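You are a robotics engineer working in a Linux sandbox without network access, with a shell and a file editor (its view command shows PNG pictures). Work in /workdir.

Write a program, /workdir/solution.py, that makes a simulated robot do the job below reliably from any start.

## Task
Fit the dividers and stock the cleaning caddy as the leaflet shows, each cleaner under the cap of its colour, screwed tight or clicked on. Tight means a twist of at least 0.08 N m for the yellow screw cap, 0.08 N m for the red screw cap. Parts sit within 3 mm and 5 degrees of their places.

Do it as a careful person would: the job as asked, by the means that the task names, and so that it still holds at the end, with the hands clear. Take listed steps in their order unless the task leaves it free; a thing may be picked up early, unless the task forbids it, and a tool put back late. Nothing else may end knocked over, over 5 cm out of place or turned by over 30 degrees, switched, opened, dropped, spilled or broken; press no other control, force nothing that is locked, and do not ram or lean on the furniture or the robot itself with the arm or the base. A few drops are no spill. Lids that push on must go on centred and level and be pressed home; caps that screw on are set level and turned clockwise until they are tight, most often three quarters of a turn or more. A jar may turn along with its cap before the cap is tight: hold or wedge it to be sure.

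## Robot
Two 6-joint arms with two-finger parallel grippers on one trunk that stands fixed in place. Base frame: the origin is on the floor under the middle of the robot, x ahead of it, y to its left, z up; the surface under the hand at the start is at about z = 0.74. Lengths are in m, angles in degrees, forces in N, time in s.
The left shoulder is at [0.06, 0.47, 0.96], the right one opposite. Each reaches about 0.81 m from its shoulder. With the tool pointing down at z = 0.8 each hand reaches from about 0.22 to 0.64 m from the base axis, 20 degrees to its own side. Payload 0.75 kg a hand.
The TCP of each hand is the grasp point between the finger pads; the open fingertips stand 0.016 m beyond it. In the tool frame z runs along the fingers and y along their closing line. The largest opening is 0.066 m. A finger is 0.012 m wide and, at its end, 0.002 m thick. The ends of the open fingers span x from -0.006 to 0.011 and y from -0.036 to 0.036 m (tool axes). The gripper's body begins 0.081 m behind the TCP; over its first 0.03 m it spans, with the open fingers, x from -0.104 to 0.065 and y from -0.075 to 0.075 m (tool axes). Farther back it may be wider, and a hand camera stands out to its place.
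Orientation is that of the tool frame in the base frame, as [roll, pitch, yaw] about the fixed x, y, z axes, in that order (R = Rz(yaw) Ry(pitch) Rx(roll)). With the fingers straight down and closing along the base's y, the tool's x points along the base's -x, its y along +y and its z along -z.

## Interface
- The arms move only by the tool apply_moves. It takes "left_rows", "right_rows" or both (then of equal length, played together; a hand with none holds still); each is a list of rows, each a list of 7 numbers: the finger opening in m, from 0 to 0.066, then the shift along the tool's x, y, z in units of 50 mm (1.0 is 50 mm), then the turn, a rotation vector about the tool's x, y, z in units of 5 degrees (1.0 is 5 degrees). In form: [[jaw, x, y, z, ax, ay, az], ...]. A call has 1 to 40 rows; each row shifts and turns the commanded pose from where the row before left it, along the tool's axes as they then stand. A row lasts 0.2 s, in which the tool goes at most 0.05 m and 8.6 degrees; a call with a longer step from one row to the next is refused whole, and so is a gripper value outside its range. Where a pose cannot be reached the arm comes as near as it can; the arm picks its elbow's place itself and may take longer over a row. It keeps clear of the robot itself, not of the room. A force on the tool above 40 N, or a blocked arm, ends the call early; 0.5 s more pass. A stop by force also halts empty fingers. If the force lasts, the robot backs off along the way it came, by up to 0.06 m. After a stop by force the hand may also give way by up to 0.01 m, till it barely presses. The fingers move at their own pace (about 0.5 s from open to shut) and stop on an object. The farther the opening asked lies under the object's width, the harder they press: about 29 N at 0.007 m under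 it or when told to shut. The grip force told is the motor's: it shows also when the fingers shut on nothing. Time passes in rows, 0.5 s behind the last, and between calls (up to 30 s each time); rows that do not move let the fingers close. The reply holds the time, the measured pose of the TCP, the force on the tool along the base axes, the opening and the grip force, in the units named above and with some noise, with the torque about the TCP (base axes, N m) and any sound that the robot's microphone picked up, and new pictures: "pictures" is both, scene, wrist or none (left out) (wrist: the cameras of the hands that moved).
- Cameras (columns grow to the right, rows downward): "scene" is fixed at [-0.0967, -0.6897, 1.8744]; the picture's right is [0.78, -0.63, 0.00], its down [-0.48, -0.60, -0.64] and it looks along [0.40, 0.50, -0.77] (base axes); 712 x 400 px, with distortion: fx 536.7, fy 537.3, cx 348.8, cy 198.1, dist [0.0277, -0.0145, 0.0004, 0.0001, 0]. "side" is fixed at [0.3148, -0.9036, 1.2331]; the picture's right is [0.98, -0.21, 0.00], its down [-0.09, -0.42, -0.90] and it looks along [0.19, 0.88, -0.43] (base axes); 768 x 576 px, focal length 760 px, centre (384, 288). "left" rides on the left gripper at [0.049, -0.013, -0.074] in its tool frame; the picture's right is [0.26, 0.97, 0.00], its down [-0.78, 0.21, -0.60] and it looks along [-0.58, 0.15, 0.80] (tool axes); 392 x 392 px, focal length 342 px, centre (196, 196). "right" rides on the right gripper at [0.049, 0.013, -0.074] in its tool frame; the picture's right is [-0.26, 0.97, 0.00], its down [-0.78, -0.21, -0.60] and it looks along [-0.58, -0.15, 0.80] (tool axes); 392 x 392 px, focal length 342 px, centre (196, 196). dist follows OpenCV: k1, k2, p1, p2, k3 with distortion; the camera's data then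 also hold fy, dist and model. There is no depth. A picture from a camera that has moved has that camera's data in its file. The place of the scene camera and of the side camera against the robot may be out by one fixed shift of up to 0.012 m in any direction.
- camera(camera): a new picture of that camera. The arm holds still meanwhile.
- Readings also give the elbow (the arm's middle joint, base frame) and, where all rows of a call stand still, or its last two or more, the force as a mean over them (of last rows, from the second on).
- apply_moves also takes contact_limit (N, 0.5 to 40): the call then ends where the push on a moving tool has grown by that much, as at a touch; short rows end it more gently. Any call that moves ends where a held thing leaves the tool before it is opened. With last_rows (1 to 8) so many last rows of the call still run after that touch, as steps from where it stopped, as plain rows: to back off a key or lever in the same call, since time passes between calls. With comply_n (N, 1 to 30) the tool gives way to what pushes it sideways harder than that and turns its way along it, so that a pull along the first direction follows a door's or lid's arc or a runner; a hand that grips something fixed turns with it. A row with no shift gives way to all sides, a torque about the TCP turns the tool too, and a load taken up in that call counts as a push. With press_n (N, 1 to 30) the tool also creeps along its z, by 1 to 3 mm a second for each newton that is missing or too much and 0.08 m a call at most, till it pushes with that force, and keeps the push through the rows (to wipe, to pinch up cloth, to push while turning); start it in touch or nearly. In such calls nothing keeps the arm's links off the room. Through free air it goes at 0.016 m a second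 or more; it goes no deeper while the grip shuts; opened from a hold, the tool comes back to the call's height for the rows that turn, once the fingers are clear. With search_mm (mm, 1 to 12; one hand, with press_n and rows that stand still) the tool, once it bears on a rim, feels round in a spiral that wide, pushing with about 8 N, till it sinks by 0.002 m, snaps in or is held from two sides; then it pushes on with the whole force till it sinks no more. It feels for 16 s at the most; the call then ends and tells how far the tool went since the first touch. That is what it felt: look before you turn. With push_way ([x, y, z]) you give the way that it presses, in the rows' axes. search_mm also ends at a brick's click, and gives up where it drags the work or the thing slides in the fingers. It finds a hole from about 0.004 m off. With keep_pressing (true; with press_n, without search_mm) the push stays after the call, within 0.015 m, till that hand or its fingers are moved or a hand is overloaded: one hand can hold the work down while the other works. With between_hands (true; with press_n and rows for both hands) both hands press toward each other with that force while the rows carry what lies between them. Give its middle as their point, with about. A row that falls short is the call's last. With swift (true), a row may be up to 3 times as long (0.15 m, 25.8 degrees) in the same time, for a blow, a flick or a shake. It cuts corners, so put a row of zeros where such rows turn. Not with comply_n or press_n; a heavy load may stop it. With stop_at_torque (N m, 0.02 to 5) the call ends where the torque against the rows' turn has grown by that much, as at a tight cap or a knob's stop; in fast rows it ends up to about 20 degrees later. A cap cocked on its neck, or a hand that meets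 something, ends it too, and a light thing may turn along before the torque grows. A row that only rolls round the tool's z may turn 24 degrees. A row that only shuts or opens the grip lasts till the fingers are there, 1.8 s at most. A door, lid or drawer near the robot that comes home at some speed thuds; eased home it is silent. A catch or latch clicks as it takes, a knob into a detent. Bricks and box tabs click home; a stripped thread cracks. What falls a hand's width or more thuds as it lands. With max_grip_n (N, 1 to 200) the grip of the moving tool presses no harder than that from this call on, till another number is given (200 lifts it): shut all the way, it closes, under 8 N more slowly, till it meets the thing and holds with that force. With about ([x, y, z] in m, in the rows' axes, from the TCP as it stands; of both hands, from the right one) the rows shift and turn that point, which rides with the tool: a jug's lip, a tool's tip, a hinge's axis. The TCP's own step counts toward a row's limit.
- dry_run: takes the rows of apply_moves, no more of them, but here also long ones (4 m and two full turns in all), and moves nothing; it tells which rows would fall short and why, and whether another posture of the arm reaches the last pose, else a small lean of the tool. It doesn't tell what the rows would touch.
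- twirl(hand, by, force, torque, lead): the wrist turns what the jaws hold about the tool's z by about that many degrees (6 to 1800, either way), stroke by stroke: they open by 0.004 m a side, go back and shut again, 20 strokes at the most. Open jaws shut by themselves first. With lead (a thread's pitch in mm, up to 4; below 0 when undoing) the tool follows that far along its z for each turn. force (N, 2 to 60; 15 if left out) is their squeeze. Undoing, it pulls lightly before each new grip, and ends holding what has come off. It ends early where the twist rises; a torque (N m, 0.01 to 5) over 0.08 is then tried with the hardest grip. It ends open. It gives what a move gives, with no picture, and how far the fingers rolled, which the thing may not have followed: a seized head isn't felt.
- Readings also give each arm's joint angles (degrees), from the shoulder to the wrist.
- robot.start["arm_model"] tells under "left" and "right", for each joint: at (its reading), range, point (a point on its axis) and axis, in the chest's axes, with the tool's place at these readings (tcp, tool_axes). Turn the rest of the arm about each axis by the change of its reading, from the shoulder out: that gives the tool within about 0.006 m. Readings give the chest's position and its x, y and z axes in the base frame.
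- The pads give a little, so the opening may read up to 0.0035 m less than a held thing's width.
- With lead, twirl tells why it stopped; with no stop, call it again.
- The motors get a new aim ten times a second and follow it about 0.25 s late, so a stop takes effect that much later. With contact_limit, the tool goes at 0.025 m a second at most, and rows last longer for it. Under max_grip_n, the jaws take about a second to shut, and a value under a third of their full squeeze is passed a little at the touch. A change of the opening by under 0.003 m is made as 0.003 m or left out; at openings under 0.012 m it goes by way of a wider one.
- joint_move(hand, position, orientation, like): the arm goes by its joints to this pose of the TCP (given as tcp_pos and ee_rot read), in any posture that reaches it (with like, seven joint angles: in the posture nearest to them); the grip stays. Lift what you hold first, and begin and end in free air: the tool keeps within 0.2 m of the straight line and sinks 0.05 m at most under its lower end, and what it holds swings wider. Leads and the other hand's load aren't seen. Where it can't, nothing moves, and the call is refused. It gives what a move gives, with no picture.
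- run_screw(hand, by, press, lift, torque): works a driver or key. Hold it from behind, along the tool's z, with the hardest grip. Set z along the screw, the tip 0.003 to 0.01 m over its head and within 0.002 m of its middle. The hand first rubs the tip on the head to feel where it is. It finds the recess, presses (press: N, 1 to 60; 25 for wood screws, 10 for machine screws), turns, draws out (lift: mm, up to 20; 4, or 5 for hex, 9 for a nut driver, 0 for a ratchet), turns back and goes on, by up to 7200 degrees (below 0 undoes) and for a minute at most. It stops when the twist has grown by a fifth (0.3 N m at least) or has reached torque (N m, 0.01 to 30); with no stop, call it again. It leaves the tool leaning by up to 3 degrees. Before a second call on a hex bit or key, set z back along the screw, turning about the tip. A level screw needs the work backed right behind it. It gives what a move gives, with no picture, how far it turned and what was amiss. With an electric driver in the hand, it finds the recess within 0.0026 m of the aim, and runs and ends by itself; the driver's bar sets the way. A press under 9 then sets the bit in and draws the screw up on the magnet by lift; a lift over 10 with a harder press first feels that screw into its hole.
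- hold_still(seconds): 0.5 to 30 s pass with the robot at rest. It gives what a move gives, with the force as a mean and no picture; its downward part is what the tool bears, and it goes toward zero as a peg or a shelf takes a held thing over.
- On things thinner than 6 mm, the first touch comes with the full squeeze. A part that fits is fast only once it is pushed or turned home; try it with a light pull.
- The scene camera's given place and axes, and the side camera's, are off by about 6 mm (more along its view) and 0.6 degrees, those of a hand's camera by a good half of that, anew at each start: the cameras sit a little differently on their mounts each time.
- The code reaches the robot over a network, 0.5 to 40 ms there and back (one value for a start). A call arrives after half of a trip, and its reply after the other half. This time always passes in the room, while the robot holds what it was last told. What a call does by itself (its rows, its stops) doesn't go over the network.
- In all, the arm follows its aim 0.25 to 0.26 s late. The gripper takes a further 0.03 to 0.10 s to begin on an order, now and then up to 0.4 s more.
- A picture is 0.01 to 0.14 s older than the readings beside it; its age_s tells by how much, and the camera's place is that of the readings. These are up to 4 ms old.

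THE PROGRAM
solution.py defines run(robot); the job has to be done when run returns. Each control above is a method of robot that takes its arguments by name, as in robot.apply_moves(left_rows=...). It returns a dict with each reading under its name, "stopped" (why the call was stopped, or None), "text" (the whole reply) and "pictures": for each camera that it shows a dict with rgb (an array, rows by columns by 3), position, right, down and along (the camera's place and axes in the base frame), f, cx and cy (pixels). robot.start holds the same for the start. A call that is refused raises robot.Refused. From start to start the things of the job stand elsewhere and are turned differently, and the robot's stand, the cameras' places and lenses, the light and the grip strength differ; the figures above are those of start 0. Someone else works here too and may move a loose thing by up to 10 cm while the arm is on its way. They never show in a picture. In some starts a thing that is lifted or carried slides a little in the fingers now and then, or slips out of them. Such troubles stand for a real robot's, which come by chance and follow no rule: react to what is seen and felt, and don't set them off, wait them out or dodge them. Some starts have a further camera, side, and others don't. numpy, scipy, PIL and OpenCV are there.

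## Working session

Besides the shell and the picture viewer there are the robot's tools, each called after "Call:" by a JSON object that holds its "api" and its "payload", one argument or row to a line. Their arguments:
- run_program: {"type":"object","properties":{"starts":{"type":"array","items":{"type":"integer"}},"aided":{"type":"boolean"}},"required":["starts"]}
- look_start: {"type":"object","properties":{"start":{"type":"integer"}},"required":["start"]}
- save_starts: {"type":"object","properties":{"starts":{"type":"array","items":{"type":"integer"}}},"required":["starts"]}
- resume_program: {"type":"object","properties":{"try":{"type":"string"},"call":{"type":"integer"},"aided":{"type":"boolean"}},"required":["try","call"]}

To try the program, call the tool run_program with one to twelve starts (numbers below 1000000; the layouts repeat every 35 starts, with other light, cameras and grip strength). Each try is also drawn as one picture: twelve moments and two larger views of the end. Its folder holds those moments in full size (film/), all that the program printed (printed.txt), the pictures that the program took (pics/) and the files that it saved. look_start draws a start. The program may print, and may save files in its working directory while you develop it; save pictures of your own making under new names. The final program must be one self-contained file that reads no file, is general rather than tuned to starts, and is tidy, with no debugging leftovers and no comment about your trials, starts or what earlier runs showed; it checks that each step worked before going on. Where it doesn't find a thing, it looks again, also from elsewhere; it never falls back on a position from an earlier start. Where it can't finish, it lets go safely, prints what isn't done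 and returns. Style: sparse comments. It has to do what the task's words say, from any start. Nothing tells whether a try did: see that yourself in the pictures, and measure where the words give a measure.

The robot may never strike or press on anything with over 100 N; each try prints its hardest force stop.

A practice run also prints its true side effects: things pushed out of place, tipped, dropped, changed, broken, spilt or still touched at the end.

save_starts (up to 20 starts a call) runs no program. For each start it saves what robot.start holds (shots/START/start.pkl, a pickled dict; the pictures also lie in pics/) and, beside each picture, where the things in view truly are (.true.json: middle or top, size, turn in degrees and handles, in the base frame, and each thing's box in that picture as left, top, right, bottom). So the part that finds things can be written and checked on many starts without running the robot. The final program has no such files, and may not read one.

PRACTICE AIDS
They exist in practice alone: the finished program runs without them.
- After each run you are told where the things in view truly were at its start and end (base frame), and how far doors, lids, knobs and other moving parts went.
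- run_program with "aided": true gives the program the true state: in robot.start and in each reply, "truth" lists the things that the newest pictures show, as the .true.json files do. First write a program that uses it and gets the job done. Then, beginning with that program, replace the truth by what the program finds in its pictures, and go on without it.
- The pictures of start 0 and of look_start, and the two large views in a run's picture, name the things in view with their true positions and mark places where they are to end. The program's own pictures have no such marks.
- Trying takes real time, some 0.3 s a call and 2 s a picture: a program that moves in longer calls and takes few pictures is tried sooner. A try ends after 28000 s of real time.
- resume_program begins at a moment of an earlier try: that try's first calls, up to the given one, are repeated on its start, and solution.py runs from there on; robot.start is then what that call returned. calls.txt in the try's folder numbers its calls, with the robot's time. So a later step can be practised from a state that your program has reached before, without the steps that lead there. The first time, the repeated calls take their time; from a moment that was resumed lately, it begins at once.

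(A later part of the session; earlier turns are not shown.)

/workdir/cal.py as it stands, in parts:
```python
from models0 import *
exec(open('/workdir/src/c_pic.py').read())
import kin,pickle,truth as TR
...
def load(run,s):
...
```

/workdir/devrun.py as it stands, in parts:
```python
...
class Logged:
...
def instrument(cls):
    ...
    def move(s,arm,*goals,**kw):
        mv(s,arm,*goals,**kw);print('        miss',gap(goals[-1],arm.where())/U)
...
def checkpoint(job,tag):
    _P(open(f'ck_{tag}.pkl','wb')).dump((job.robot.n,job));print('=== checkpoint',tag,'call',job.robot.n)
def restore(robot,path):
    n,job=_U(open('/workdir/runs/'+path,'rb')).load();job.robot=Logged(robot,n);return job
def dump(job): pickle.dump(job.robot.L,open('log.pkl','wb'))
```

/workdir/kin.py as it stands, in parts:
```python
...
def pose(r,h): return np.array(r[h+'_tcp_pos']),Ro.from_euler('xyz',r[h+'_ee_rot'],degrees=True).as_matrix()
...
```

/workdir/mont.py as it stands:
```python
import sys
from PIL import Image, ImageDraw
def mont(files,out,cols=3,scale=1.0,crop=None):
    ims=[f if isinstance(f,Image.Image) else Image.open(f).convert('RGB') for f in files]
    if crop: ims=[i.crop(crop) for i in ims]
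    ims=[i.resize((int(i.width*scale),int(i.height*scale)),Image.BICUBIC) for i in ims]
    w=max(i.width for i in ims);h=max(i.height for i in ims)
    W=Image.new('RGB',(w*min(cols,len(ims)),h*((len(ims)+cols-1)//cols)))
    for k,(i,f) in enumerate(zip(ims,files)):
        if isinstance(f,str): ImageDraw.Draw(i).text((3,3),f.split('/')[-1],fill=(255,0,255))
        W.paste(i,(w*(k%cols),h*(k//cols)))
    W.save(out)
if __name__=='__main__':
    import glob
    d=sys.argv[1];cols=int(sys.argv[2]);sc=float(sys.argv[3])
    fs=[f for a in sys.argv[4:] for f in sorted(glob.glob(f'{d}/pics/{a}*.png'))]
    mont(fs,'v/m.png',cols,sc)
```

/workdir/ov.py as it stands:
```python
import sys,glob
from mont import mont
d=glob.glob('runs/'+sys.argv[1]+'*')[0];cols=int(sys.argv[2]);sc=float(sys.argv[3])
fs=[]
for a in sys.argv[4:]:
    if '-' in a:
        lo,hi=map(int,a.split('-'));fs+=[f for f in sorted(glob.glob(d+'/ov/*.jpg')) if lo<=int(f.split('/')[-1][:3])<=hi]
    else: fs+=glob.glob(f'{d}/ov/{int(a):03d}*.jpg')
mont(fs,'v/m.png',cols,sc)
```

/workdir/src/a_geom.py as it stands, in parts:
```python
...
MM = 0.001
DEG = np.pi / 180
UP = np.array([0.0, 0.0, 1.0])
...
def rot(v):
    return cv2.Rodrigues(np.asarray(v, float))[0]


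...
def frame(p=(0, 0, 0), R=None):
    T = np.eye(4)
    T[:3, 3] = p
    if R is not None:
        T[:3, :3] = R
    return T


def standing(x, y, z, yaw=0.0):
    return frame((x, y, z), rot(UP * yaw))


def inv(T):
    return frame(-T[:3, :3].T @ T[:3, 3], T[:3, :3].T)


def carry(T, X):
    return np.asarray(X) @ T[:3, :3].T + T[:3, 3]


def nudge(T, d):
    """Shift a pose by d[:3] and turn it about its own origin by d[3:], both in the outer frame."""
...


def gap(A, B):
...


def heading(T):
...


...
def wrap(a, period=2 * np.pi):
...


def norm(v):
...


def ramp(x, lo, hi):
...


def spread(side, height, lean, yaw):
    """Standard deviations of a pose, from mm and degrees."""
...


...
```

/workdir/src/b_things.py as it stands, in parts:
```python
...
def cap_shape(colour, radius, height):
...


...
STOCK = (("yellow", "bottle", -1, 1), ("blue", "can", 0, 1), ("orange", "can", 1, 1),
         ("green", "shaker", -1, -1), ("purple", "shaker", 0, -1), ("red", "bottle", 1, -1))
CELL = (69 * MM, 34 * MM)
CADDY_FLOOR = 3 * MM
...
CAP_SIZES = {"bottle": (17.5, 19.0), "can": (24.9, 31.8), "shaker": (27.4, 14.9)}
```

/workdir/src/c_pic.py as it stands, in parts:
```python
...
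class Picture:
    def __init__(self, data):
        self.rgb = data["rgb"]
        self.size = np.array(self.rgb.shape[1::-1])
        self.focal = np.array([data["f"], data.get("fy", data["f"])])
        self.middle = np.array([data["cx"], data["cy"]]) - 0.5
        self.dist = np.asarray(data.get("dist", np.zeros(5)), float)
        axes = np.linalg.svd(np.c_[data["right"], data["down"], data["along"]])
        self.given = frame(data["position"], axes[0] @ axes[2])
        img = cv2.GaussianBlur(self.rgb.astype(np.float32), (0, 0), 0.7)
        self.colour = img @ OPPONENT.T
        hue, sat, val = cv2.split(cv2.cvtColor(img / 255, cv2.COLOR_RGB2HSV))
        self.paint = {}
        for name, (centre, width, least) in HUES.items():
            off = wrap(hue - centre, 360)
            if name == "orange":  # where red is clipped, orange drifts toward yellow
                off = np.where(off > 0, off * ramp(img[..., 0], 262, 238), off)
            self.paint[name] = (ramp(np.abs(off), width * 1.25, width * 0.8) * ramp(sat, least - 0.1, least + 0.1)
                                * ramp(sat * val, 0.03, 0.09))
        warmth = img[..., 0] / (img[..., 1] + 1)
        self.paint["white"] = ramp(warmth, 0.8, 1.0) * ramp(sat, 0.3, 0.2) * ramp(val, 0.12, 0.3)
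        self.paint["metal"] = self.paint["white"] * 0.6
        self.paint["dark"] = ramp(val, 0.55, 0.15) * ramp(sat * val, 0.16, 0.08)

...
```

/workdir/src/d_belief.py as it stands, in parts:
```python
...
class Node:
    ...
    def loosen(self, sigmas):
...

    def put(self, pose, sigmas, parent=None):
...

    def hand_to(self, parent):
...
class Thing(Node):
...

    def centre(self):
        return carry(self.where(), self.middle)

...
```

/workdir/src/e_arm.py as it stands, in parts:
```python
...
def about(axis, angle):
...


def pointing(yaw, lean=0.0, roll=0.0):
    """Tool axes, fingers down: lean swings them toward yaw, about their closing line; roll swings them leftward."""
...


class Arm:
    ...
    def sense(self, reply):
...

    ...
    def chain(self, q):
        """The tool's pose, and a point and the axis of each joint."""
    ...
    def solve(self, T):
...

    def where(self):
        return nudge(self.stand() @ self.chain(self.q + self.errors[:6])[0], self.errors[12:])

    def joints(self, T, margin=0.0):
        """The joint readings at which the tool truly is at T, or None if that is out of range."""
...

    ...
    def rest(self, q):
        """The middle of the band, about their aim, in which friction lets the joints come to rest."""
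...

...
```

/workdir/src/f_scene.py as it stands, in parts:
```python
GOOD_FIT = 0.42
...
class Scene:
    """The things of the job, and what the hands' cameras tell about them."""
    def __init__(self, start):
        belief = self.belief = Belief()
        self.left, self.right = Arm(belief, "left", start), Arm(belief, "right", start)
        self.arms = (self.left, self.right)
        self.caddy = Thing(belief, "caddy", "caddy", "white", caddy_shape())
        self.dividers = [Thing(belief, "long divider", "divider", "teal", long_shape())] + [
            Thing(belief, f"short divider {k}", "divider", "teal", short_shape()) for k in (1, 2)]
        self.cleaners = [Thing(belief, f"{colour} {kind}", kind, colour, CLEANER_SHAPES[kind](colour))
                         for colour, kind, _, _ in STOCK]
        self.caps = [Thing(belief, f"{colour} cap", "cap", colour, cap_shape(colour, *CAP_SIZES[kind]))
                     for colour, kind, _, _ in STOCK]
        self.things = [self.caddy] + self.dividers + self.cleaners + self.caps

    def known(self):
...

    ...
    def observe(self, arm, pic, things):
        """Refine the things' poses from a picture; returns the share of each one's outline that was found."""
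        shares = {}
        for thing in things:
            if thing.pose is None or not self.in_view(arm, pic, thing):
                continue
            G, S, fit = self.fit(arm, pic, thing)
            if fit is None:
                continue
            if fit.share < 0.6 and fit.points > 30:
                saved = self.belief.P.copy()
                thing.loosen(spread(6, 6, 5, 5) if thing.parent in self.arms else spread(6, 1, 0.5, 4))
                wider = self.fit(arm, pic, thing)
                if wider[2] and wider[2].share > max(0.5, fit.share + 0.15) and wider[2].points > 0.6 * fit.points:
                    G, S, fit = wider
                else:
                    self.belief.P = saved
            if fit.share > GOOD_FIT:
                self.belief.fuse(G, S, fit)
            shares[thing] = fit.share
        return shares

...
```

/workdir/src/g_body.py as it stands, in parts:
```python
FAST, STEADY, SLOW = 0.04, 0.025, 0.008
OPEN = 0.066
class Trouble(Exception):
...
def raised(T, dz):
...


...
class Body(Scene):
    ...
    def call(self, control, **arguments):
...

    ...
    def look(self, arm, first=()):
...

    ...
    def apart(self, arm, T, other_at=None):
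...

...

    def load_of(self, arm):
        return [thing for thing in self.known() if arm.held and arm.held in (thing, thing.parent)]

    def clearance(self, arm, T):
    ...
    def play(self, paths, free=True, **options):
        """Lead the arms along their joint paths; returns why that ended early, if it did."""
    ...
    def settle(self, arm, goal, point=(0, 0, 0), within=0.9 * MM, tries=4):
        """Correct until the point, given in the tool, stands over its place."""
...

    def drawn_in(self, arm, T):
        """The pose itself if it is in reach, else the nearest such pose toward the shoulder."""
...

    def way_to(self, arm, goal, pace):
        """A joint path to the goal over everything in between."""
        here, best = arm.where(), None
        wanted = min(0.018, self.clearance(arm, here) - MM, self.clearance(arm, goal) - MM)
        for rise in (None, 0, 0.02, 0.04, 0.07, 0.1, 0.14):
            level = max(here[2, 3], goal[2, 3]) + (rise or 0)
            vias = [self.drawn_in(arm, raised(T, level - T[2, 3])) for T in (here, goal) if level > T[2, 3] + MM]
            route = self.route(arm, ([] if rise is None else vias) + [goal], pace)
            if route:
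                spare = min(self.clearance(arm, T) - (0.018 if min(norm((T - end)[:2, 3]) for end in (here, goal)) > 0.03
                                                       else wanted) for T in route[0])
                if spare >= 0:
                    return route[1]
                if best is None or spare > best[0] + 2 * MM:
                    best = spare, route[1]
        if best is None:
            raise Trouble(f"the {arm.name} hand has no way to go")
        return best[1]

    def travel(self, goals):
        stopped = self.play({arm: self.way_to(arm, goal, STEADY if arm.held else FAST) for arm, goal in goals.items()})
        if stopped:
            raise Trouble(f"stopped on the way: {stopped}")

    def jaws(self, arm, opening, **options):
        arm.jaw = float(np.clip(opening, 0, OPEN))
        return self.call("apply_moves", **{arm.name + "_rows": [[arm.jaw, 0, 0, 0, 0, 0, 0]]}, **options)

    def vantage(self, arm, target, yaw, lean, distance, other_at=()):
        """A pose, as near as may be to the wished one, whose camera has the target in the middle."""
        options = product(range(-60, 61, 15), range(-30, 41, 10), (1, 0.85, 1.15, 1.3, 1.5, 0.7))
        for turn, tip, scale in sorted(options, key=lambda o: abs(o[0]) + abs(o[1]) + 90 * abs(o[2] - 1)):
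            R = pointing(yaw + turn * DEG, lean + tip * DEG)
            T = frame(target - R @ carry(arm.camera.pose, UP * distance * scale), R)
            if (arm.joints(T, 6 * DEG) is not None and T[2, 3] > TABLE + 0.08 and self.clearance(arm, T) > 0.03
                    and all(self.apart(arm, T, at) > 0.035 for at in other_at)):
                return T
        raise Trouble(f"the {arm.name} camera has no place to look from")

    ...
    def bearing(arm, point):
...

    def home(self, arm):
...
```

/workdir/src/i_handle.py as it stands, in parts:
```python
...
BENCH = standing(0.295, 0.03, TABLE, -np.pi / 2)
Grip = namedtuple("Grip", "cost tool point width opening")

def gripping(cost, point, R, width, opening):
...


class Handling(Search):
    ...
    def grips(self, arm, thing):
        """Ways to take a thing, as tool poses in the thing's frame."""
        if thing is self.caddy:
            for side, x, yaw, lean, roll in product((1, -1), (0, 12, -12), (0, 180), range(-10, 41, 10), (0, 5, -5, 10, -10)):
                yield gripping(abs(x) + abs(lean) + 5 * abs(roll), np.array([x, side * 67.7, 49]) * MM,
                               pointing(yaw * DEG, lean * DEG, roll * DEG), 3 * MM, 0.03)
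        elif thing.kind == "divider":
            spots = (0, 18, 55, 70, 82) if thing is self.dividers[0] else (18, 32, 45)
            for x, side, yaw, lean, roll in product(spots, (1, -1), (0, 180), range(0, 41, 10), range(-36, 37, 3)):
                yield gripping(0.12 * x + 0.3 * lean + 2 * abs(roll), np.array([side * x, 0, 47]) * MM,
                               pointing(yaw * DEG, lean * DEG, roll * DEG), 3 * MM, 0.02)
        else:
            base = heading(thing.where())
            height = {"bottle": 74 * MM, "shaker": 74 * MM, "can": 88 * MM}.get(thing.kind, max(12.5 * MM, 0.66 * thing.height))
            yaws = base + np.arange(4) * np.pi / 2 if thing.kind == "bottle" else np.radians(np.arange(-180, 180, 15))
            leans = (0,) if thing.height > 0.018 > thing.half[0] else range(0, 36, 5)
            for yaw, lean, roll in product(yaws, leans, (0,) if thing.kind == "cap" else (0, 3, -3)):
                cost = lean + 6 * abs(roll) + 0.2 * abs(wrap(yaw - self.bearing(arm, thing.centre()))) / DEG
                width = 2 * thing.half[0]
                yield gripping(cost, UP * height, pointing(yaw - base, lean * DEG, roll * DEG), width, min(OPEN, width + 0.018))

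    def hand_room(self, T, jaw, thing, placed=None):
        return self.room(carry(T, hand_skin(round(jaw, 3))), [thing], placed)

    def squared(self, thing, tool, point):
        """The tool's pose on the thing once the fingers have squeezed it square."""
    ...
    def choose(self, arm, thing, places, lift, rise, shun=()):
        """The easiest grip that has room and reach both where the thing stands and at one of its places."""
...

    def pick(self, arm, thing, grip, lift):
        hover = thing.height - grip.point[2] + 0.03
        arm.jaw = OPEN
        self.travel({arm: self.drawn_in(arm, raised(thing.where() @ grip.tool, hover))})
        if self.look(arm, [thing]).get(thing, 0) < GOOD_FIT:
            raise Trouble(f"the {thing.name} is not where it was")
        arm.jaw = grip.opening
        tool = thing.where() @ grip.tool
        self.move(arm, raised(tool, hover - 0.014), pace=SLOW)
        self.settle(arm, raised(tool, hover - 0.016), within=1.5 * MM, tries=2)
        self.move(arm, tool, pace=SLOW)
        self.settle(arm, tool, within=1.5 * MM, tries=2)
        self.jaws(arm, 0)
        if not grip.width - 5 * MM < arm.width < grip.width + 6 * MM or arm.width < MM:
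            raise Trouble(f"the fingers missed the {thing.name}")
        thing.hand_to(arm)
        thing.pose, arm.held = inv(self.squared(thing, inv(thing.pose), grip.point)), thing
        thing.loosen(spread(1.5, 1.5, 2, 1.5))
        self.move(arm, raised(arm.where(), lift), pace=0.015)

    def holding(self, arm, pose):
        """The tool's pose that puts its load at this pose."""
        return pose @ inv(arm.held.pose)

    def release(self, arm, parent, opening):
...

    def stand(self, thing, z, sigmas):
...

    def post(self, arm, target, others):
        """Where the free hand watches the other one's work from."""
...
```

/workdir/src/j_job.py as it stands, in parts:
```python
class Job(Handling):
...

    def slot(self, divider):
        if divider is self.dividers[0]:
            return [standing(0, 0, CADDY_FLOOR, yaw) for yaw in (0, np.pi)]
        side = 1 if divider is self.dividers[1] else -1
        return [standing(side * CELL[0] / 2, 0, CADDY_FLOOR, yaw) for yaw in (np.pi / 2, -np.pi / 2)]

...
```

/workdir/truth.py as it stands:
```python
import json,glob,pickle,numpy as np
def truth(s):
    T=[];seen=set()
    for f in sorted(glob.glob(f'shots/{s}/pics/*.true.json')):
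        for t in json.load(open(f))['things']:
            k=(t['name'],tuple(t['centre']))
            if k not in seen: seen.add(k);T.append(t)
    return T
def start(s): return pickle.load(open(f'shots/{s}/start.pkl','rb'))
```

View /workdir/v/m.png

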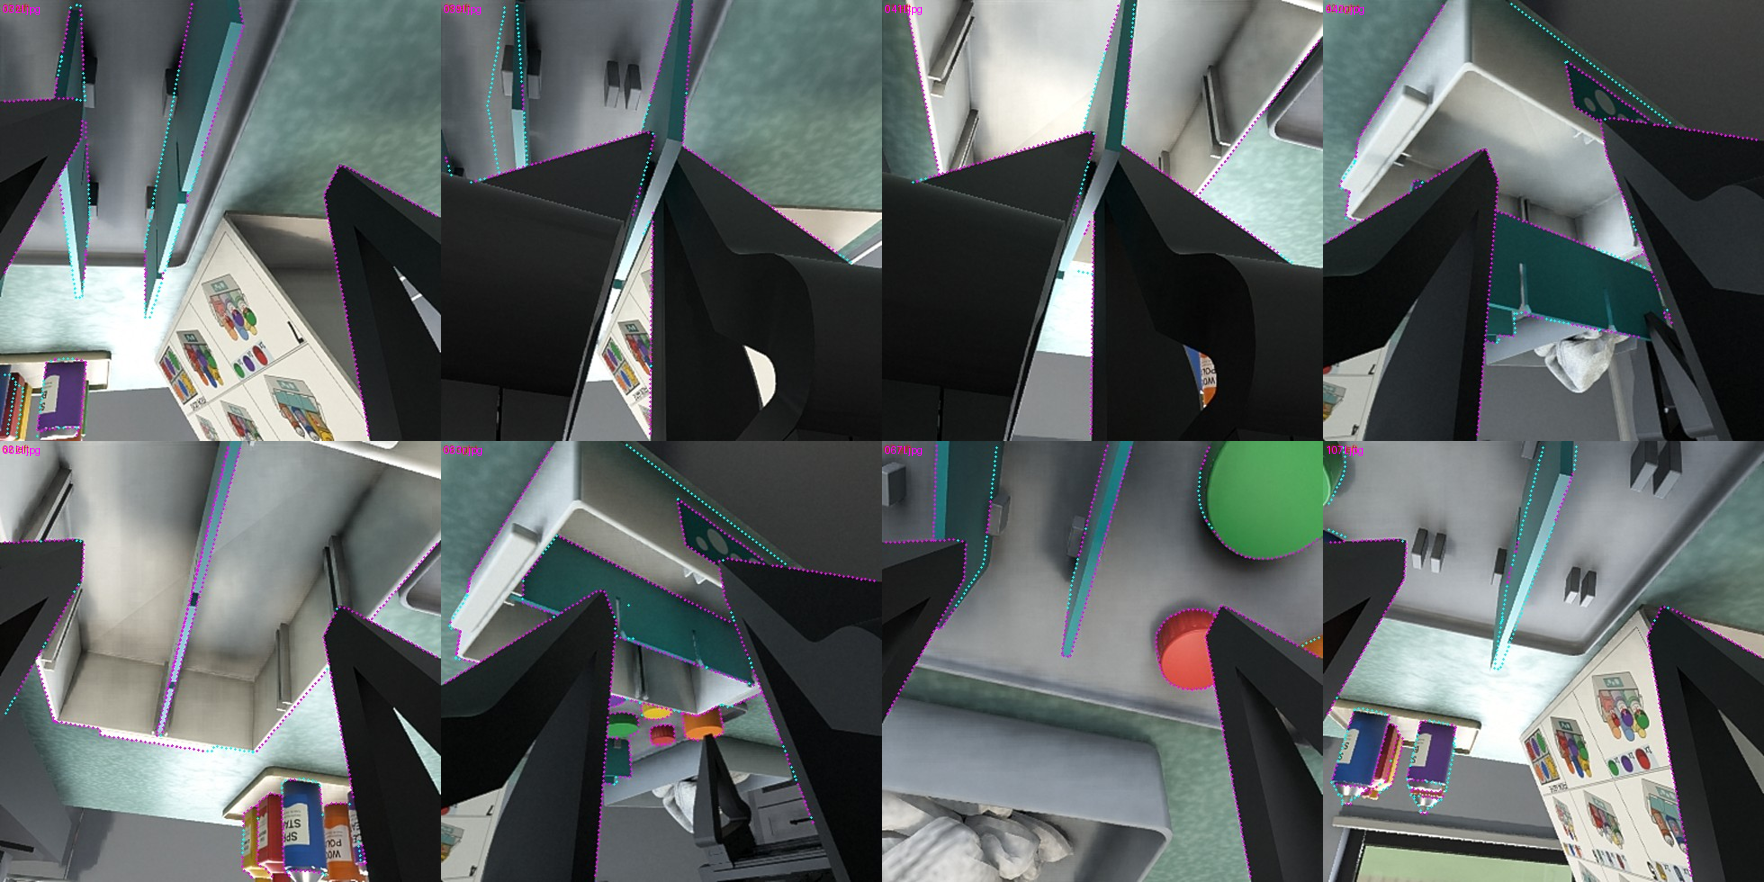

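```bash
cd /workdir && cat > t12.py <<'E'
from lib import *
L=pickle.load(open('runs/011_start1/log.pkl','rb'))
ims=[]
for n in (107,32,62,67):
    d=list(L[n][2]['pictures'].values())[0];p=Picture(d)
    img=cv2.GaussianBlur(p.rgb.astype(np.float32),(0,0),.7);h,s,v=cv2.split(cv2.cvtColor(img/255,cv2.COLOR_RGB2HSV))
    if n==107:
        for r in (20,100,150,180):
            c=np.argmax(p.paint['teal'][r]>.3) if r<160 else 165
            print(r,c,' '.join('%d/%.2f/%.2f'%(h[r,k],s[r,k],v[r,k]) for k in range(c-4,c+26,2)))
        for r,c in((200,130),(230,130),(100,370),(210,200)): print('table',h[r,c],s[r,c],v[r,c])
    ims+=[Image.fromarray(p.rgb),Image.fromarray((p.paint['teal']*255).astype(np.uint8)).convert('RGB')]
mont(ims,'v/m.png',4,1)
E
python3 t12.py
```

```text
20 201 185/0.28/0.36 185/0.28/0.36 185/0.30/0.36 184/0.31/0.35 184/0.32/0.35 184/0.33/0.34 184/0.36/0.34 183/0.55/0.28 182/0.62/0.28 183/0.63/0.28 184/0.63/0.28 184/0.62/0.29 185/0.41/0.31 199/0.14/0.44 206/0.12/0.44
100 170 177/0.26/0.40 177/0.29/0.42 178/0.31/0.45 178/0.32/0.46 179/0.33/0.47 178/0.34/0.47 178/0.34/0.48 178/0.34/0.48 180/0.34/0.47 182/0.32/0.54 185/0.25/0.84 187/0.26/0.84 187/0.26/0.84 187/0.26/0.83 190/0.21/0.74
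150 163 179/0.28/0.51 179/0.29/0.52 180/0.30/0.52 181/0.32/0.51 182/0.25/0.71 183/0.19/0.96 184/0.20/0.95 184/0.18/0.95 189/0.13/0.85 201/0.06/0.78 205/0.05/0.78 204/0.05/0.78 204/0.05/0.78 205/0.06/0.78 205/0.05/0.78
180 165 179/0.10/0.99 178/0.08/0.97 180/0.05/0.88 183/0.04/0.78 172/0.04/0.64 170/0.05/0.57 165/0.04/0.47 161/0.04/0.41 147/0.03/0.40 136/0.03/0.39 131/0.03/0.38 132/0.03/0.37 121/0.03/0.38 113/0.03/0.37 116/0.02/0.37
table 178.9298 0.07789536 0.93584853
table 175.59862 0.057846908 0.9719888
table 160.71925 0.19617325 0.515349
table 180.75542 0.051524933 0.9721925
```

View /workdir/v/m.png

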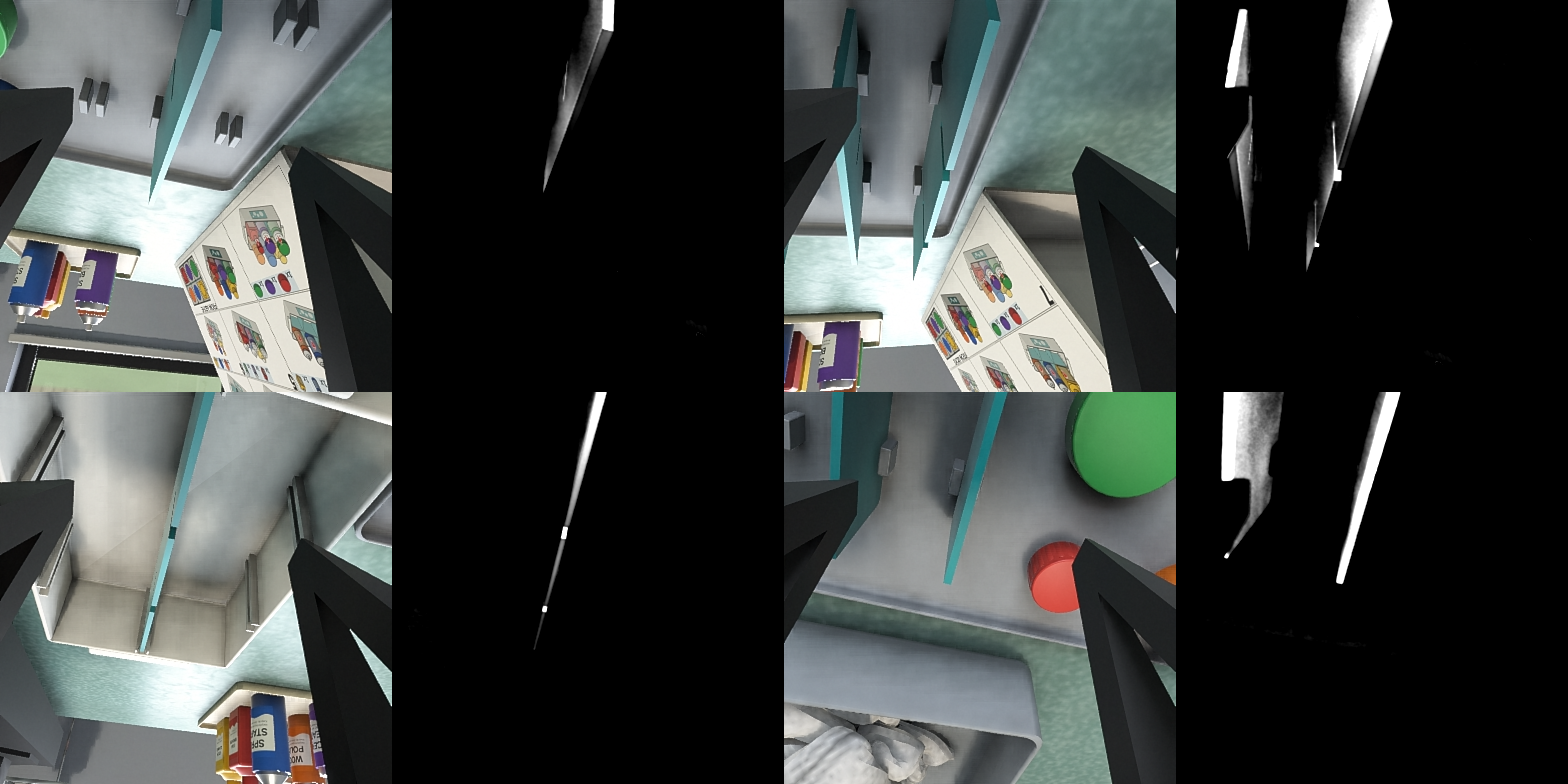

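```bash
cd /workdir && python3 - <<'E'
s=open('src/c_pic.py').read()
s=s.replace('''        warmth = img''','''        glare = 0.48 * ramp(np.abs(hue - 184), 16, 9) * ramp(sat, 0.12, 0.24) * ramp(val, 0.2, 0.3)
        self.paint["teal"] = np.maximum(self.paint["teal"], glare)
        warmth = img''')
open('src/c_pic.py','w').write(s)
E
cat > t13.py <<'E'
from lib import *
L=pickle.load(open(sys.argv[1]+'/log.pkl','rb'))
sc=Scene(L[0][2])
for arm in sc.arms:
    aim=arm.read;E=[];Tq=[]
    for name,kw,r in L[1:]:
        if name!='apply_moves' or arm.name+'_rows' not in kw: continue
        for row in kw[arm.name+'_rows']: aim=aim@frame(np.array(row[1:4])*.05,rot(np.array(row[4:])*5*DEG))
        arm.sense(r);qa=arm.solve(aim);T,pts,ax=arm.chain(arm.q)
        J=np.vstack([np.cross(ax,T[:3,3]-pts).T,ax.T])
        tau=J.T@np.r_[r[arm.name+'_contact_force'],r[arm.name+'_wrist_torque']]
        E.append(wrap(arm.q-qa)/DEG);Tq.append(tau)
    E=np.array(E);Tq=np.array(Tq)
    for j in range(6):
        k,c=np.polyfit(E[:,j],Tq[:,j],1);print(arm.name,j,'Nm/deg %.3f  Nm/rad %.1f zero at %.2f r %.2f'%(k,k/DEG,-c/k,np.corrcoef(E[:,j],Tq[:,j])[0,1]),'range',E[:,j].min().round(2),E[:,j].max().round(2))
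E
python3 t13.py runs/011_start1; grep -l press_n runs/*/calls.txt runs/*/printed.txt; ls runs
```

```text
left 0 Nm/deg -0.219  Nm/rad -12.5 zero at -0.11 r -0.12 range -0.62 0.33
left 1 Nm/deg 0.251  Nm/rad 14.4 zero at 0.60 r 0.17 range -0.96 2.55
left 2 Nm/deg 1.300  Nm/rad 74.5 zero at -0.12 r 0.62 range -2.23 1.31
left 3 Nm/deg 0.038  Nm/rad 2.2 zero at 0.64 r 0.13 range -0.54 0.94
left 4 Nm/deg -0.651  Nm/rad -37.3 zero at 0.06 r -0.33 range -0.9 1.43
left 5 Nm/deg 0.005  Nm/rad 0.3 zero at 0.08 r 0.06 range -1.06 0.58
right 0 Nm/deg 0.456  Nm/rad 26.1 zero at -0.12 r 0.23 range -0.34 0.31
right 1 Nm/deg 0.745  Nm/rad 42.7 zero at 0.56 r 0.42 range -0.73 2.77
right 2 Nm/deg 0.968  Nm/rad 55.4 zero at -0.62 r 0.47 range -1.29 0.86
right 3 Nm/deg -0.033  Nm/rad -1.9 zero at 0.43 r -0.16 range -2.09 0.93
right 4 Nm/deg 0.304  Nm/rad 17.4 zero at -0.41 r 0.16 range -0.3 1.41
right 5 Nm/deg 0.006  Nm/rad 0.4 zero at 0.28 r 0.11 range -0.36 2.08
003_start0
004_start0
004_start3
005_start30
006_start0
007_start0
008_start0
009_start1
009_start2
009_start4
009_start5
009_start7
009_start9
010_start1
011_start1
```

```bash
cd /workdir
python3 - <<'E'
s=open('src/g_body.py').read()
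s=s.replace('''    def load_of(self, arm):
        return [thing for thing in self.known() if arm.held and arm.held in (thing, thing.parent)]
''','''    def load_of(self, arm):
        return [thing for thing in self.known() if thing.rides_on(arm)]
''')
s=s.replace('''    def way_to(self''','''    def leaned(self, arm, T, pivot):
        """The pose itself if it is in reach, else the pose tipped about the pivot until it is."""
        axis = about(2, self.bearing(arm, pivot))[:, 1]
        for angle in np.arange(0, 12) * DEG:
            near = frame(pivot, rot(-angle * axis)) @ frame(-pivot) @ T
            if arm.joints(near, -DEG) is not None:
                return near
        return T

    def way_to(self''')
s=s.replace('''    def travel(self, goals):
        stopped = self.play({arm: self.way_to(arm, goal, STEADY if arm.held else FAST) for arm, goal in goals.items()})
        if stopped:
            raise Trouble(f"stopped on the way: {stopped}")
''','''    def travel(self, goals):
        paths = {arm: self.way_to(arm, goal, STEADY if arm.held else FAST) for arm, goal in goals.items()}
        for arm, path in paths.items():
            other = self.other(arm)
            if other not in goals and min(self.apart(arm, arm.reached(q)) for q in path) < 0.012:
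                self.play({other: self.way_to(other, self.home(other), STEADY)})
        stopped = self.play(paths)
        if stopped:
            raise Trouble(f"stopped on the way: {stopped}")

    def back_off(self, arm, height):
        """Rise after a push or a stop, and give the motors a known aim again."""
        arm.aim = arm.read
        self.move(arm, self.drawn_in(arm, raised(arm.where(), height)), pace=0.015, free=False)
        arm.aim = arm.chain(arm.q - arm.rest(arm.q))[0]
        self.call("joint_move", hand=arm.name, position=arm.aim[:3, 3].tolist(),
                  orientation=Rotation.from_matrix(arm.aim[:3, :3]).as_euler("xyz", degrees=True).tolist(),
                  like=np.degrees(np.insert(arm.q, 2, 0)).tolist())
''')
open('src/g_body.py','w').write(s)
s=open('src/e_arm.py').read()
s=s.replace('''    def where(self):
        return nudge(self.stand() @ self.chain(self.q + self.errors[:6])[0], self.errors[12:])
''','''    def reached(self, q):
        return nudge(self.stand() @ self.chain(q + self.errors[:6])[0], self.errors[12:])

    def where(self):
        return self.reached(self.q)
''')
open('src/e_arm.py','w').write(s)
s=open('src/d_belief.py').read()
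s=s.replace('''    def centre(self):''','''    def rides_on(self, carrier):
        return self.parent is carrier or isinstance(self.parent, Thing) and self.parent.rides_on(carrier)

    def centre(self):''')
open('src/d_belief.py','w').write(s)
s=open('src/f_scene.py').read()
s=s.replace('''thing.loosen(spread(6, 6, 5, 5) if thing.parent in self.arms else spread(6, 1, 0.5, 4))''','''thing.loosen(spread(6, 6, 5, 5) if thing.parent in self.arms
                             else spread(6, 1, 3 if thing.kind == "divider" else 0.5, 4))''')
open('src/f_scene.py','w').write(s)
s=open('src/i_handle.py').read()
a=s.index('            base = heading(thing.where())');b=s.index('    def hand_room')
s=s[:a]+'''            base, width = heading(thing.where()), 2 * thing.half[0]
            heights = {"bottle": (75, 80), "shaker": (76,), "can": (88,)}.get(thing.kind, (max(11.5, 660 * thing.height),))
            yaws = base + np.arange(4) * np.pi / 2 if thing.kind == "bottle" else np.radians(np.arange(-180, 180, 15))
            leans = (0,) if thing.kind == "screw cap" else range(0, 36, 5)
            for height, yaw, lean, roll in product(heights, yaws, leans, (0, 3, -3) if thing in self.cleaners else (0,)):
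                cost = height - heights[0] + lean + 6 * abs(roll) + 0.2 * abs(wrap(yaw - self.bearing(arm, thing.centre()))) / DEG
                yield gripping(cost, UP * height * MM, pointing(yaw - base, lean * DEG, roll * DEG), width,
                               min(OPEN, width + 0.018))

'''+s[b:]
a=s.index('    def pick(');b=s.index('    def holding')
s=s[:a]+'''    def pick(self, arm, thing, grip, lift):
        hover = thing.height - grip.point[2] + 0.03
        arm.jaw = OPEN
        self.travel({arm: self.drawn_in(arm, raised(thing.where() @ grip.tool, hover))})
        thing.loosen(spread(2, 0.2, 1.5 if thing.kind == "divider" else 0, 1))
        if self.look(arm, [thing]).get(thing, 0) < GOOD_FIT:
            raise Trouble(f"the {thing.name} is not where it was")
        arm.jaw = grip.opening
        tool = self.leaned(arm, thing.where() @ grip.tool, carry(thing.where(), grip.point))
        self.move(arm, self.drawn_in(arm, raised(tool, hover - 0.014)), pace=SLOW)
        self.move(arm, tool, pace=SLOW)
        self.settle(arm, tool, within=1.5 * MM, tries=2)
        self.jaws(arm, 0, max_grip_n=SQUEEZE.get(thing.kind, 200))
        if not grip.width - 5 * MM < arm.width < grip.width + 6 * MM or arm.width < MM:
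            raise Trouble(f"the fingers missed the {thing.name}")
        thing.hand_to(arm)
        thing.pose, arm.held = inv(self.squared(thing, inv(thing.pose), grip.point)), thing
        thing.loosen(spread(1.5, 1.5, 2, 1.5))
        self.move(arm, self.drawn_in(arm, raised(arm.where(), lift)), pace=0.015)

'''+s[b:]
s=s.replace('''        return pose @ inv(arm.held.pose)''','''        return self.leaned(arm, pose @ inv(arm.held.pose), pose[:3, 3])''')
s=s.replace('''Grip = namedtuple''','''SQUEEZE = {"push cap": 14}
Grip = namedtuple''')
open('src/i_handle.py','w').write(s)
s=open('src/f_scene.py').read()
s=s.replace('''Thing(belief, f"{colour} cap", "cap", colour, cap_shape(colour, *CAP_SIZES[kind]))
                     for''','''Thing(belief, f"{colour} cap", "screw cap" if kind == "bottle" else "push cap", colour,
                           cap_shape(colour, *CAP_SIZES[kind])) for''')
open('src/f_scene.py','w').write(s)
s=open('src/j_job.py').read()
a=s.index('    def slot(')
s=s[:a]+'''    def host(self, part):
        return self.cleaners[self.caps.index(part)] if part in self.caps else self.caddy

    def seats(self, part):
        """The poses that a part may take on its host, each with a cost."""
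        if part is self.dividers[0]:
            return [(0, standing(0, 0, CADDY_FLOOR, yaw)) for yaw in (0, np.pi)]
        if part in self.dividers:
            side = 1 if part is self.dividers[1] else -1
            return [(0, standing(side * CELL[0] / 2, 0, CADDY_FLOOR, yaw)) for yaw in (np.pi / 2, -np.pi / 2)]
        yaw = heading(part.where()) - heading(self.host(part).where())
        if part in self.caps:
            return [(0.05 * abs(turn), standing(0, 0, CAP_SEATS[self.host(part).kind], yaw + turn * DEG))
                    for turn in range(-90, 91, 15)]
        _, _, column, row = STOCK[self.cleaners.index(part)]
        if part.kind == "bottle":
            yaw -= wrap(yaw, np.pi / 2)
        return [(100 * abs(turn), standing(column * CELL[0], row * CELL[1], CADDY_FLOOR, yaw + turn * np.pi / 2))
                for turn in (0, 1, -1)]

    def off(self, part, seat):
        return gap(self.host(part).where() @ seat, part.where())

    def over(self, arm, seat, height):
        return self.holding(arm, self.host(arm.held).where() @ raised(seat, height))

    def watch(self, part):
        """Both cameras look at a part and its host."""
        first = [self.caddy, self.host(part), part]
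        seen = [self.look(arm, dict.fromkeys(first)) for arm in self.arms]
        for thing in first[1:]:
            if max(shares.get(thing, 0) for shares in seen) < GOOD_FIT:
                raise Trouble(f"the {thing.name} is not seen where it should be")

    def bring(self, arm, part, lift, rise):
        """Pick a part up and hold it over its seat, with the other hand watching."""
        eye, host = self.other(arm), self.host(part)
        grip, place = self.choose(arm, part, [(cost, host.where() @ seat) for cost, seat in self.seats(part)], lift, rise)
        print('grip',part.name,grip.point/MM,'cost %.0f'%grip.cost,Rotation.from_matrix((part.where()@grip.tool)[:3,:3]).as_euler('xyz',degrees=True))
        seat, tool = inv(host.where()) @ place, place @ self.squared(part, grip.tool, grip.point)
        self.pick(arm, part, grip, lift)
        eye.jaw = OPEN
        target = place[:3, 3] + UP * (0.06 if host is self.caddy else 0)
        self.travel({eye: self.post(eye, target, [tool, raised(tool, rise)])})
        self.travel({arm: self.over(arm, seat, rise + 0.008)})
        return seat

    def line_up(self, arm, seat, height, within):
        part = arm.held
        for k in range(4):
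            self.watch(part)
            off = self.off(part, raised(seat, height))
            print('   off',off/U)
            if k and norm(off[:2]) < within and norm(off[3:]) < 1.5 * DEG:
                return
            self.move(arm, self.over(arm, seat, height), pace=SLOW)
            self.settle(arm, self.over(arm, seat, height), part.pose[:3, 3], within * 0.7)

    def let_go(self, arm, height):
        part = self.release(arm, self.host(arm.held), arm.width + 0.011)
        self.move(arm, self.drawn_in(arm, raised(arm.where(), height)), pace=0.015)
        self.jaws(arm, OPEN)
        return part

    def fit_divider(self, divider):
        arm = self.left
        seat = self.bring(arm, divider, 0.04, 0.07)
        self.line_up(arm, seat, 0.065, 1.3 * MM)
        for height in (0.045, 0.02, 0.0):
            self.move(arm, self.over(arm, seat, height), pace=0.005, free=False)
            self.caddy.loosen(spread(1, 0, 0, 0.5))
            divider.loosen(spread(0.5, 0.5, 1, 1))
            self.watch(divider)
            print('   off',self.off(divider,seat)/U)
        self.let_go(arm, 0.05)
        divider.put(seat, spread(2, 2, 1.5, 1.5), self.caddy)
        self.watch(divider)
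        print('   END off',self.off(divider,seat)/U)
        divider.put(seat, spread(0.4, 0.3, 0.4, 0.2), self.caddy)

    def stock(self, cleaner):
        arm = self.right
        seat = self.bring(arm, cleaner, 0.03, 0.07)
        self.line_up(arm, seat, 0.07, 2.5 * MM)
        self.move(arm, self.over(arm, seat, 0.008), pace=0.012)
        self.line_up(arm, seat, 0.005, 1.2 * MM)
        self.move(arm, self.over(arm, seat, -0.001), pace=0.004, free=False)
        print('   off',self.off(cleaner,seat)/U)
        self.let_go(arm, 0.06)
        self.stand(cleaner, CADDY_FLOOR, spread(2, 0.3, 0.2, 3))
        self.watch(cleaner)
        print('   END off',self.off(cleaner,seat)/U)
'''
open('src/j_job.py','w').write(s)
s=open('src/b_things.py').read()
s+='CAP_SEATS = {"bottle": 96 * MM, "can": 102 * MM, "shaker": 83 * MM}\n'
open('src/b_things.py','w').write(s)
E
cat > x2.py <<'E'
def run(robot):
    instrument(Job);job=restore(robot,'011_start1/ck_shortdivider1.pkl')
    for c,(_,k,_,_) in zip(job.caps,STOCK): c.kind="screw cap" if k=="bottle" else "push cap"
    for d,x in zip(job.dividers[:2],(0,.0345)): d.put(standing(x,0,CADDY_FLOOR,heading(d.pose)-wrap(heading(d.pose),np.pi/2)),spread(.4,.3,.4,.2),job.caddy)
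    try:
        job.fit_divider(job.dividers[2]);checkpoint(job,'div')
        for d in job.cleaners: job.stock(d);checkpoint(job,d.paint)
    finally: dump(job)
E
python3 build.py devrun.py x2.py
```

```text
1448 lines
```

Call:
{"api": "resume_program", "payload": {
  "try": "011_start1",
  "call": 103,
  "aided": true
}}

```text
start 1: the program crashed; ended at 274 s after 163 calls; force stops 0; side effects: cleaner purple is still touched; picture: runs/012_start1/film.png
truly, at the start (base frame, m): cleaning caddy middle [0.561, -0.128, 0.771], turned 16.0 degrees; long divider middle [0.668, 0.17, 0.772], turned -90.0 degrees; short divider middle [0.628, 0.17, 0.772], turned -90.0 degrees; short divider middle [0.588, 0.17, 0.772], turned -90.0 degrees; yellow bottle middle [0.492, -0.455, 0.8], turned -90.0 degrees; blue can middle [0.492, -0.295, 0.807], turned -90.0 degrees; orange can middle [0.588, -0.375, 0.807], turned -90.0 degrees; green shaker middle [0.588, -0.455, 0.792], turned -90.0 degrees; purple shaker middle [0.588, -0.295, 0.792], turned -90.0 degrees; red bottle middle [0.492, -0.375, 0.8], turned -90.0 degrees; yellow screw cap middle [0.448, 0.17, 0.753], turned -90.0 degrees; blue spray cap middle [0.526, 0.092, 0.76], turned -90.0 degrees; orange spray cap middle [0.448, 0.248, 0.76], turned -90.0 degrees; green shaker lid middle [0.526, 0.17, 0.751], turned -90.0 degrees; purple shaker lid middle [0.448, 0.092, 0.751], turned -90.0 degrees; red screw cap middle [0.526, 0.248, 0.753], turned -90.0 degrees
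truly, at the end (base frame, m): cleaning caddy middle [0.293, 0.034, 0.771], turned -91.0 degrees; long divider middle [0.294, 0.034, 0.772], turned -91.0 degrees; short divider middle [0.294, 0.069, 0.772], turned 179.0 degrees; short divider middle [0.293, -0.001, 0.772], turned 179.0 degrees; yellow bottle middle [0.328, 0.104, 0.8], turned -92.0 degrees; blue can middle [0.329, 0.034, 0.807], turned -90.0 degrees; orange can middle [0.328, -0.036, 0.807], turned -90.0 degrees; green shaker middle [0.262, 0.103, 0.792], turned -90.0 degrees; purple shaker middle [0.258, 0.033, 0.796], turned -89.0 degrees; red bottle middle [0.492, -0.375, 0.8], turned -90.0 degrees; yellow screw cap middle [0.45, 0.171, 0.753], turned -90.0 degrees; blue spray cap middle [0.526, 0.093, 0.76], turned -91.0 degrees; orange spray cap middle [0.45, 0.249, 0.76], turned -90.0 degrees; green shaker lid middle [0.528, 0.171, 0.751], turned -91.0 degrees; purple shaker lid middle [0.449, 0.094, 0.751], turned -91.0 degrees; red screw cap middle [0.528, 0.248, 0.753], turned -90.0 degrees
952, 0.8267] w0.0529 g21.7 F[2.7, 1.6, 3.9]  
[255] 261s 3  r [0.588, -0.2956, 0.8528] w0.0529 g21.0 F[0.6, -0.1, -4.3]  
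        miss [ -1.16  -0.40  -4.00  -0.27   0.57  -0.05]
[256] 262s 3  l [0.1341, 0.1588, 0.8929] w0.0658 g0.0 F[-0.8, 3.0, -0.3]  
[257] 268s 27  r [0.2629, 0.0277, 0.9071] w0.0529 g20.8 F[0.2, 1.2, 1.1]  
   [258] left sees caddy:0.37 purple_sha:0.66 yellow_bot:0.73 blue_can:0.69 green_shak:0.47
   [259] right sees caddy:0.71 purple_sha:0.51 long_divid:0.89 short_divi:0.70 short_divi:0.44 yellow_bot:0.73 orange_can:0.50 green_shak:0.33 yellow_cap:1.00 blue_cap:1.00 orange_cap:1.00 green_cap:1.00 purple_cap:1.00 red_cap:1.00
   off [  0.63  -2.38   8.28   0.04  -0.92  -0.55]
[260] 270s 2  r [0.2656, 0.0301, 0.8967] w0.0529 g20.6 F[-1.8, -6.5, -1.0]  
        miss [  2.33  -0.21  -1.41   0.26  -0.50  -0.01]
[261] 271s 1  r [0.2638, 0.031, 0.8986] w0.0529 g21.2 F[-2.1, -6.2, -2.4]  
        miss [  0.52   0.71   0.45   0.12  -0.21  -0.02]
   [262] left sees caddy:0.31 purple_sha:0.68 yellow_bot:0.67 blue_can:0.68 green_shak:0.49
   [263] right sees caddy:0.67 purple_sha:0.52 long_divid:0.79 short_divi:0.97 short_divi:0.52 yellow_bot:0.73 orange_can:0.48 green_shak:0.33 yellow_cap:1.00 blue_cap:1.00 orange_cap:1.00 green_cap:1.00 purple_cap:1.00 red_cap:1.00
   off [  0.59   0.81   0.95  -0.04  -0.14  -0.08]
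[264] 273s 6  r [0.2623, 0.0297, 0.835] w0.0529 g21.3 F[-0.4, 0.7, -0.2]  
        miss [ -0.69  -0.79  -1.14  -0.06   0.00  -0.19]
   [265] left sees caddy:0.30 purple_sha:0.57 yellow_bot:0.67 blue_can:0.52 green_shak:0.47
   [266] right sees caddy:0.08 purple_sha:0.46 long_divid:0.72 short_divi:1.00 short_divi:0.24 yellow_bot:0.96 blue_can:0.60 green_shak:0.70
Traceback (most recent call last):
  File "solution.py", line 1446, in run
    for d in job.cleaners: job.stock(d);checkpoint(job,d.paint)
                           ~~~~~~~~~^^^
  File "solution.py", line 1389, in stock
    self.line_up(arm, seat, 0.005, 1.2 * MM)
    ~~~~~~~~~~~~^^^^^^^^^^^^^^^^^^^^^^^^^^^^
  File "solution.py", line 1354, in line_up
    self.watch(part)
    ~~~~~~~~~~^^^^^^
  File "solution.py", line 1336, in watch
    raise Trouble(f"the {thing.name} is not seen where it should be")
<run_path>.Trouble: the caddy is not seen where it should be
```

```bash
cd /workdir && grep -E "grip|off|check" runs/012_start1/printed.txt | cut -c1-120; ls runs/012_start1/ov | tr '\n' ' ' | cut -c1-900; python3 ov.py 012 4 0.9 146 147 200 201 258 259 265 266
```

```text
grip short divider 2 [ 45.00   0.00  47.00] cost 20 [177.58  29.75  89.00]
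[110] 112s 1 {'max_grip_n': 200} l [0.6304, 0.2153, 0.7916] w0.002 g20.8 F[-5.3, 0.7, 2.2]  
   off [  0.18  -2.69  16.98   0.07  -1.02  -0.13]
   off [ -1.04  -0.88  -0.50  -0.07  -0.02   0.27]
   off [ -0.69   0.16  -1.12  -0.05  -0.07   0.23]
   off [ -0.03  -0.01  45.61  -0.11  -0.52   0.19]
   off [  0.51   1.76  19.84   0.45   0.94   1.87]
   off [ -0.50   2.11   6.70   0.18  -0.17   0.96]
   END off [  0.09   1.32   0.22  -2.36   0.48  -0.34]
=== checkpoint div call 138
grip yellow bottle [  0.00   0.00  80.00] cost 38 [-179.87  14.96 -90.36]
[143] 140s 1 {'max_grip_n': 200} r [0.4927, -0.4519, 0.8321] w0.0521 g20.8 F[0.5, -0.2, 5.2]  
   off [  1.79  -2.18   7.86  -0.73  -1.16   0.87]
   off [ -0.42  -1.03  -1.49   0.01   0.05   0.13]
   off [ -0.40  -2.06   6.32   0.13  -0.07   0.47]
   off [ -0.63  -0.45   0.65  -0.14  -0.08  -0.22]
   off [ -0.46   1.52   2.27   0.20   0.17  -0.29]
   END off [  0.32   0.99   0.70  -0.08  -0.03  -1.17]
=== checkpoint yellow call 165
grip blue can [  0.00   0.00  88.00] cost 2 [-179.98  -0.10 -150.00]
[170] 173s 1 {'max_grip_n': 200} r [0.4929, -0.2956, 0.8398] w0.049 g20.6 F[-0.6, 0.5, 3.1]  
   off [  2.81   0.41   7.30  -0.78  -1.58   0.25]
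   off [  0.46   0.56   2.99   0.18  -0.07   0.08]
   off [  3.20   2.24  10.65   0.93  -0.55   0.13]
   off [  1.12  -0.02   0.28  -0.12   0.06   0.17]
   off [  1.71   0.97   2.70   0.35  -0.38  -0.37]
   END off [  1.66   0.53   1.25   0.14   0.10   0.44]
=== checkpoint blue call 192
grip orange can [  0.00   0.00  88.00] cost 7 [179.91   0.19 -135.00]
[197] 200s 1 {'max_grip_n': 200} r [0.5898, -0.3741, 0.8408] w0.049 g21.3 F[-3.0, -0.6, 2.2]  
   off [ -1.17   2.04   9.92  -0.15  -0.40   0.37]
   off [  1.26   0.57   0.93  -0.05   0.21  -0.17]
   off [  2.26  -1.48   3.13   0.04  -0.19  -0.04]
   off [  0.15  -1.00  -1.70  -0.14  -0.01   0.23]
   off [  0.55  -0.13   2.93   0.09  -0.16   0.14]
   END off [  0.77  -0.65   1.66  -0.02   0.22  -1.91]
=== checkpoint orange call 221
grip green shaker [  0.00   0.00  76.00] cost 16 [-179.95   9.96 -149.99]
[226] 228s 1 {'max_grip_n': 200} r [0.5885, -0.4543, 0.8284] w0.0532 g21.3 F[1.4, 0.5, 5.9]  
   off [  2.68   3.31   6.25   0.09  -0.95   1.15]
   off [  0.02  -0.78  -0.46  -0.02  -0.09   0.54]
   off [  0.26  -0.11   7.68   0.74   0.26   0.33]
   off [ -0.48  -0.34  -1.65  -0.17   0.00   0.52]
   off [  0.25  -0.35   2.51  -0.08  -0.11  -0.11]
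   END off [  1.57  -0.08   1.18   0.16   0.03  -0.23]
=== checkpoint green call 249
grip purple shaker [  0.00   0.00  76.00] cost 5 [-179.86  -0.11 -135.00]
[254] 260s 1 {'max_grip_n': 200} r [0.5892, -0.2952, 0.8267] w0.0529 g21.7 F[2.7, 1.6, 3.9]  
   off [  0.63  -2.38   8.28   0.04  -0.92  -0.55]
   off [  0.59   0.81   0.95  -0.04  -0.14  -0.08]
    for d in job.cleaners: job.stock(d);checkpoint(job,d.paint)
105l.jpg 114l.jpg 115r.jpg 119l.jpg 120r.jpg 123l.jpg 124r.jpg 126l.jpg 127r.jpg 129l.jpg 130r.jpg 132l.jpg 133r.jpg 137l.jpg 138r.jpg 140r.jpg 147l.jpg 148r.jpg 151l.jpg 152r.jpg 154l.jpg 155r.jpg 158l.jpg 159r.jpg 164l.jpg 165r.jpg 167r.jpg 174l.jpg 175r.jpg 179l.jpg 180r.jpg 182l.jpg 183r.jpg 185l.jpg 186r.jpg 191l.jpg 192r.jpg 194r.jpg 201l.jpg 202r.jpg 205l.jpg 206r.jpg 208l.jpg 209r.jpg 214l.jpg 215r.jpg 220l.jpg 221r.jpg 223r.jpg 230l.jpg 231r.jpg 234l.jpg 235r.jpg 237l.jpg 238r.jpg 242l.jpg 243r.jpg 248l.jpg 249r.jpg 251r.jpg 258l.jpg 259r.jpg 262l.jpg 263r.jpg 265l.jpg 266r.jpg 
```

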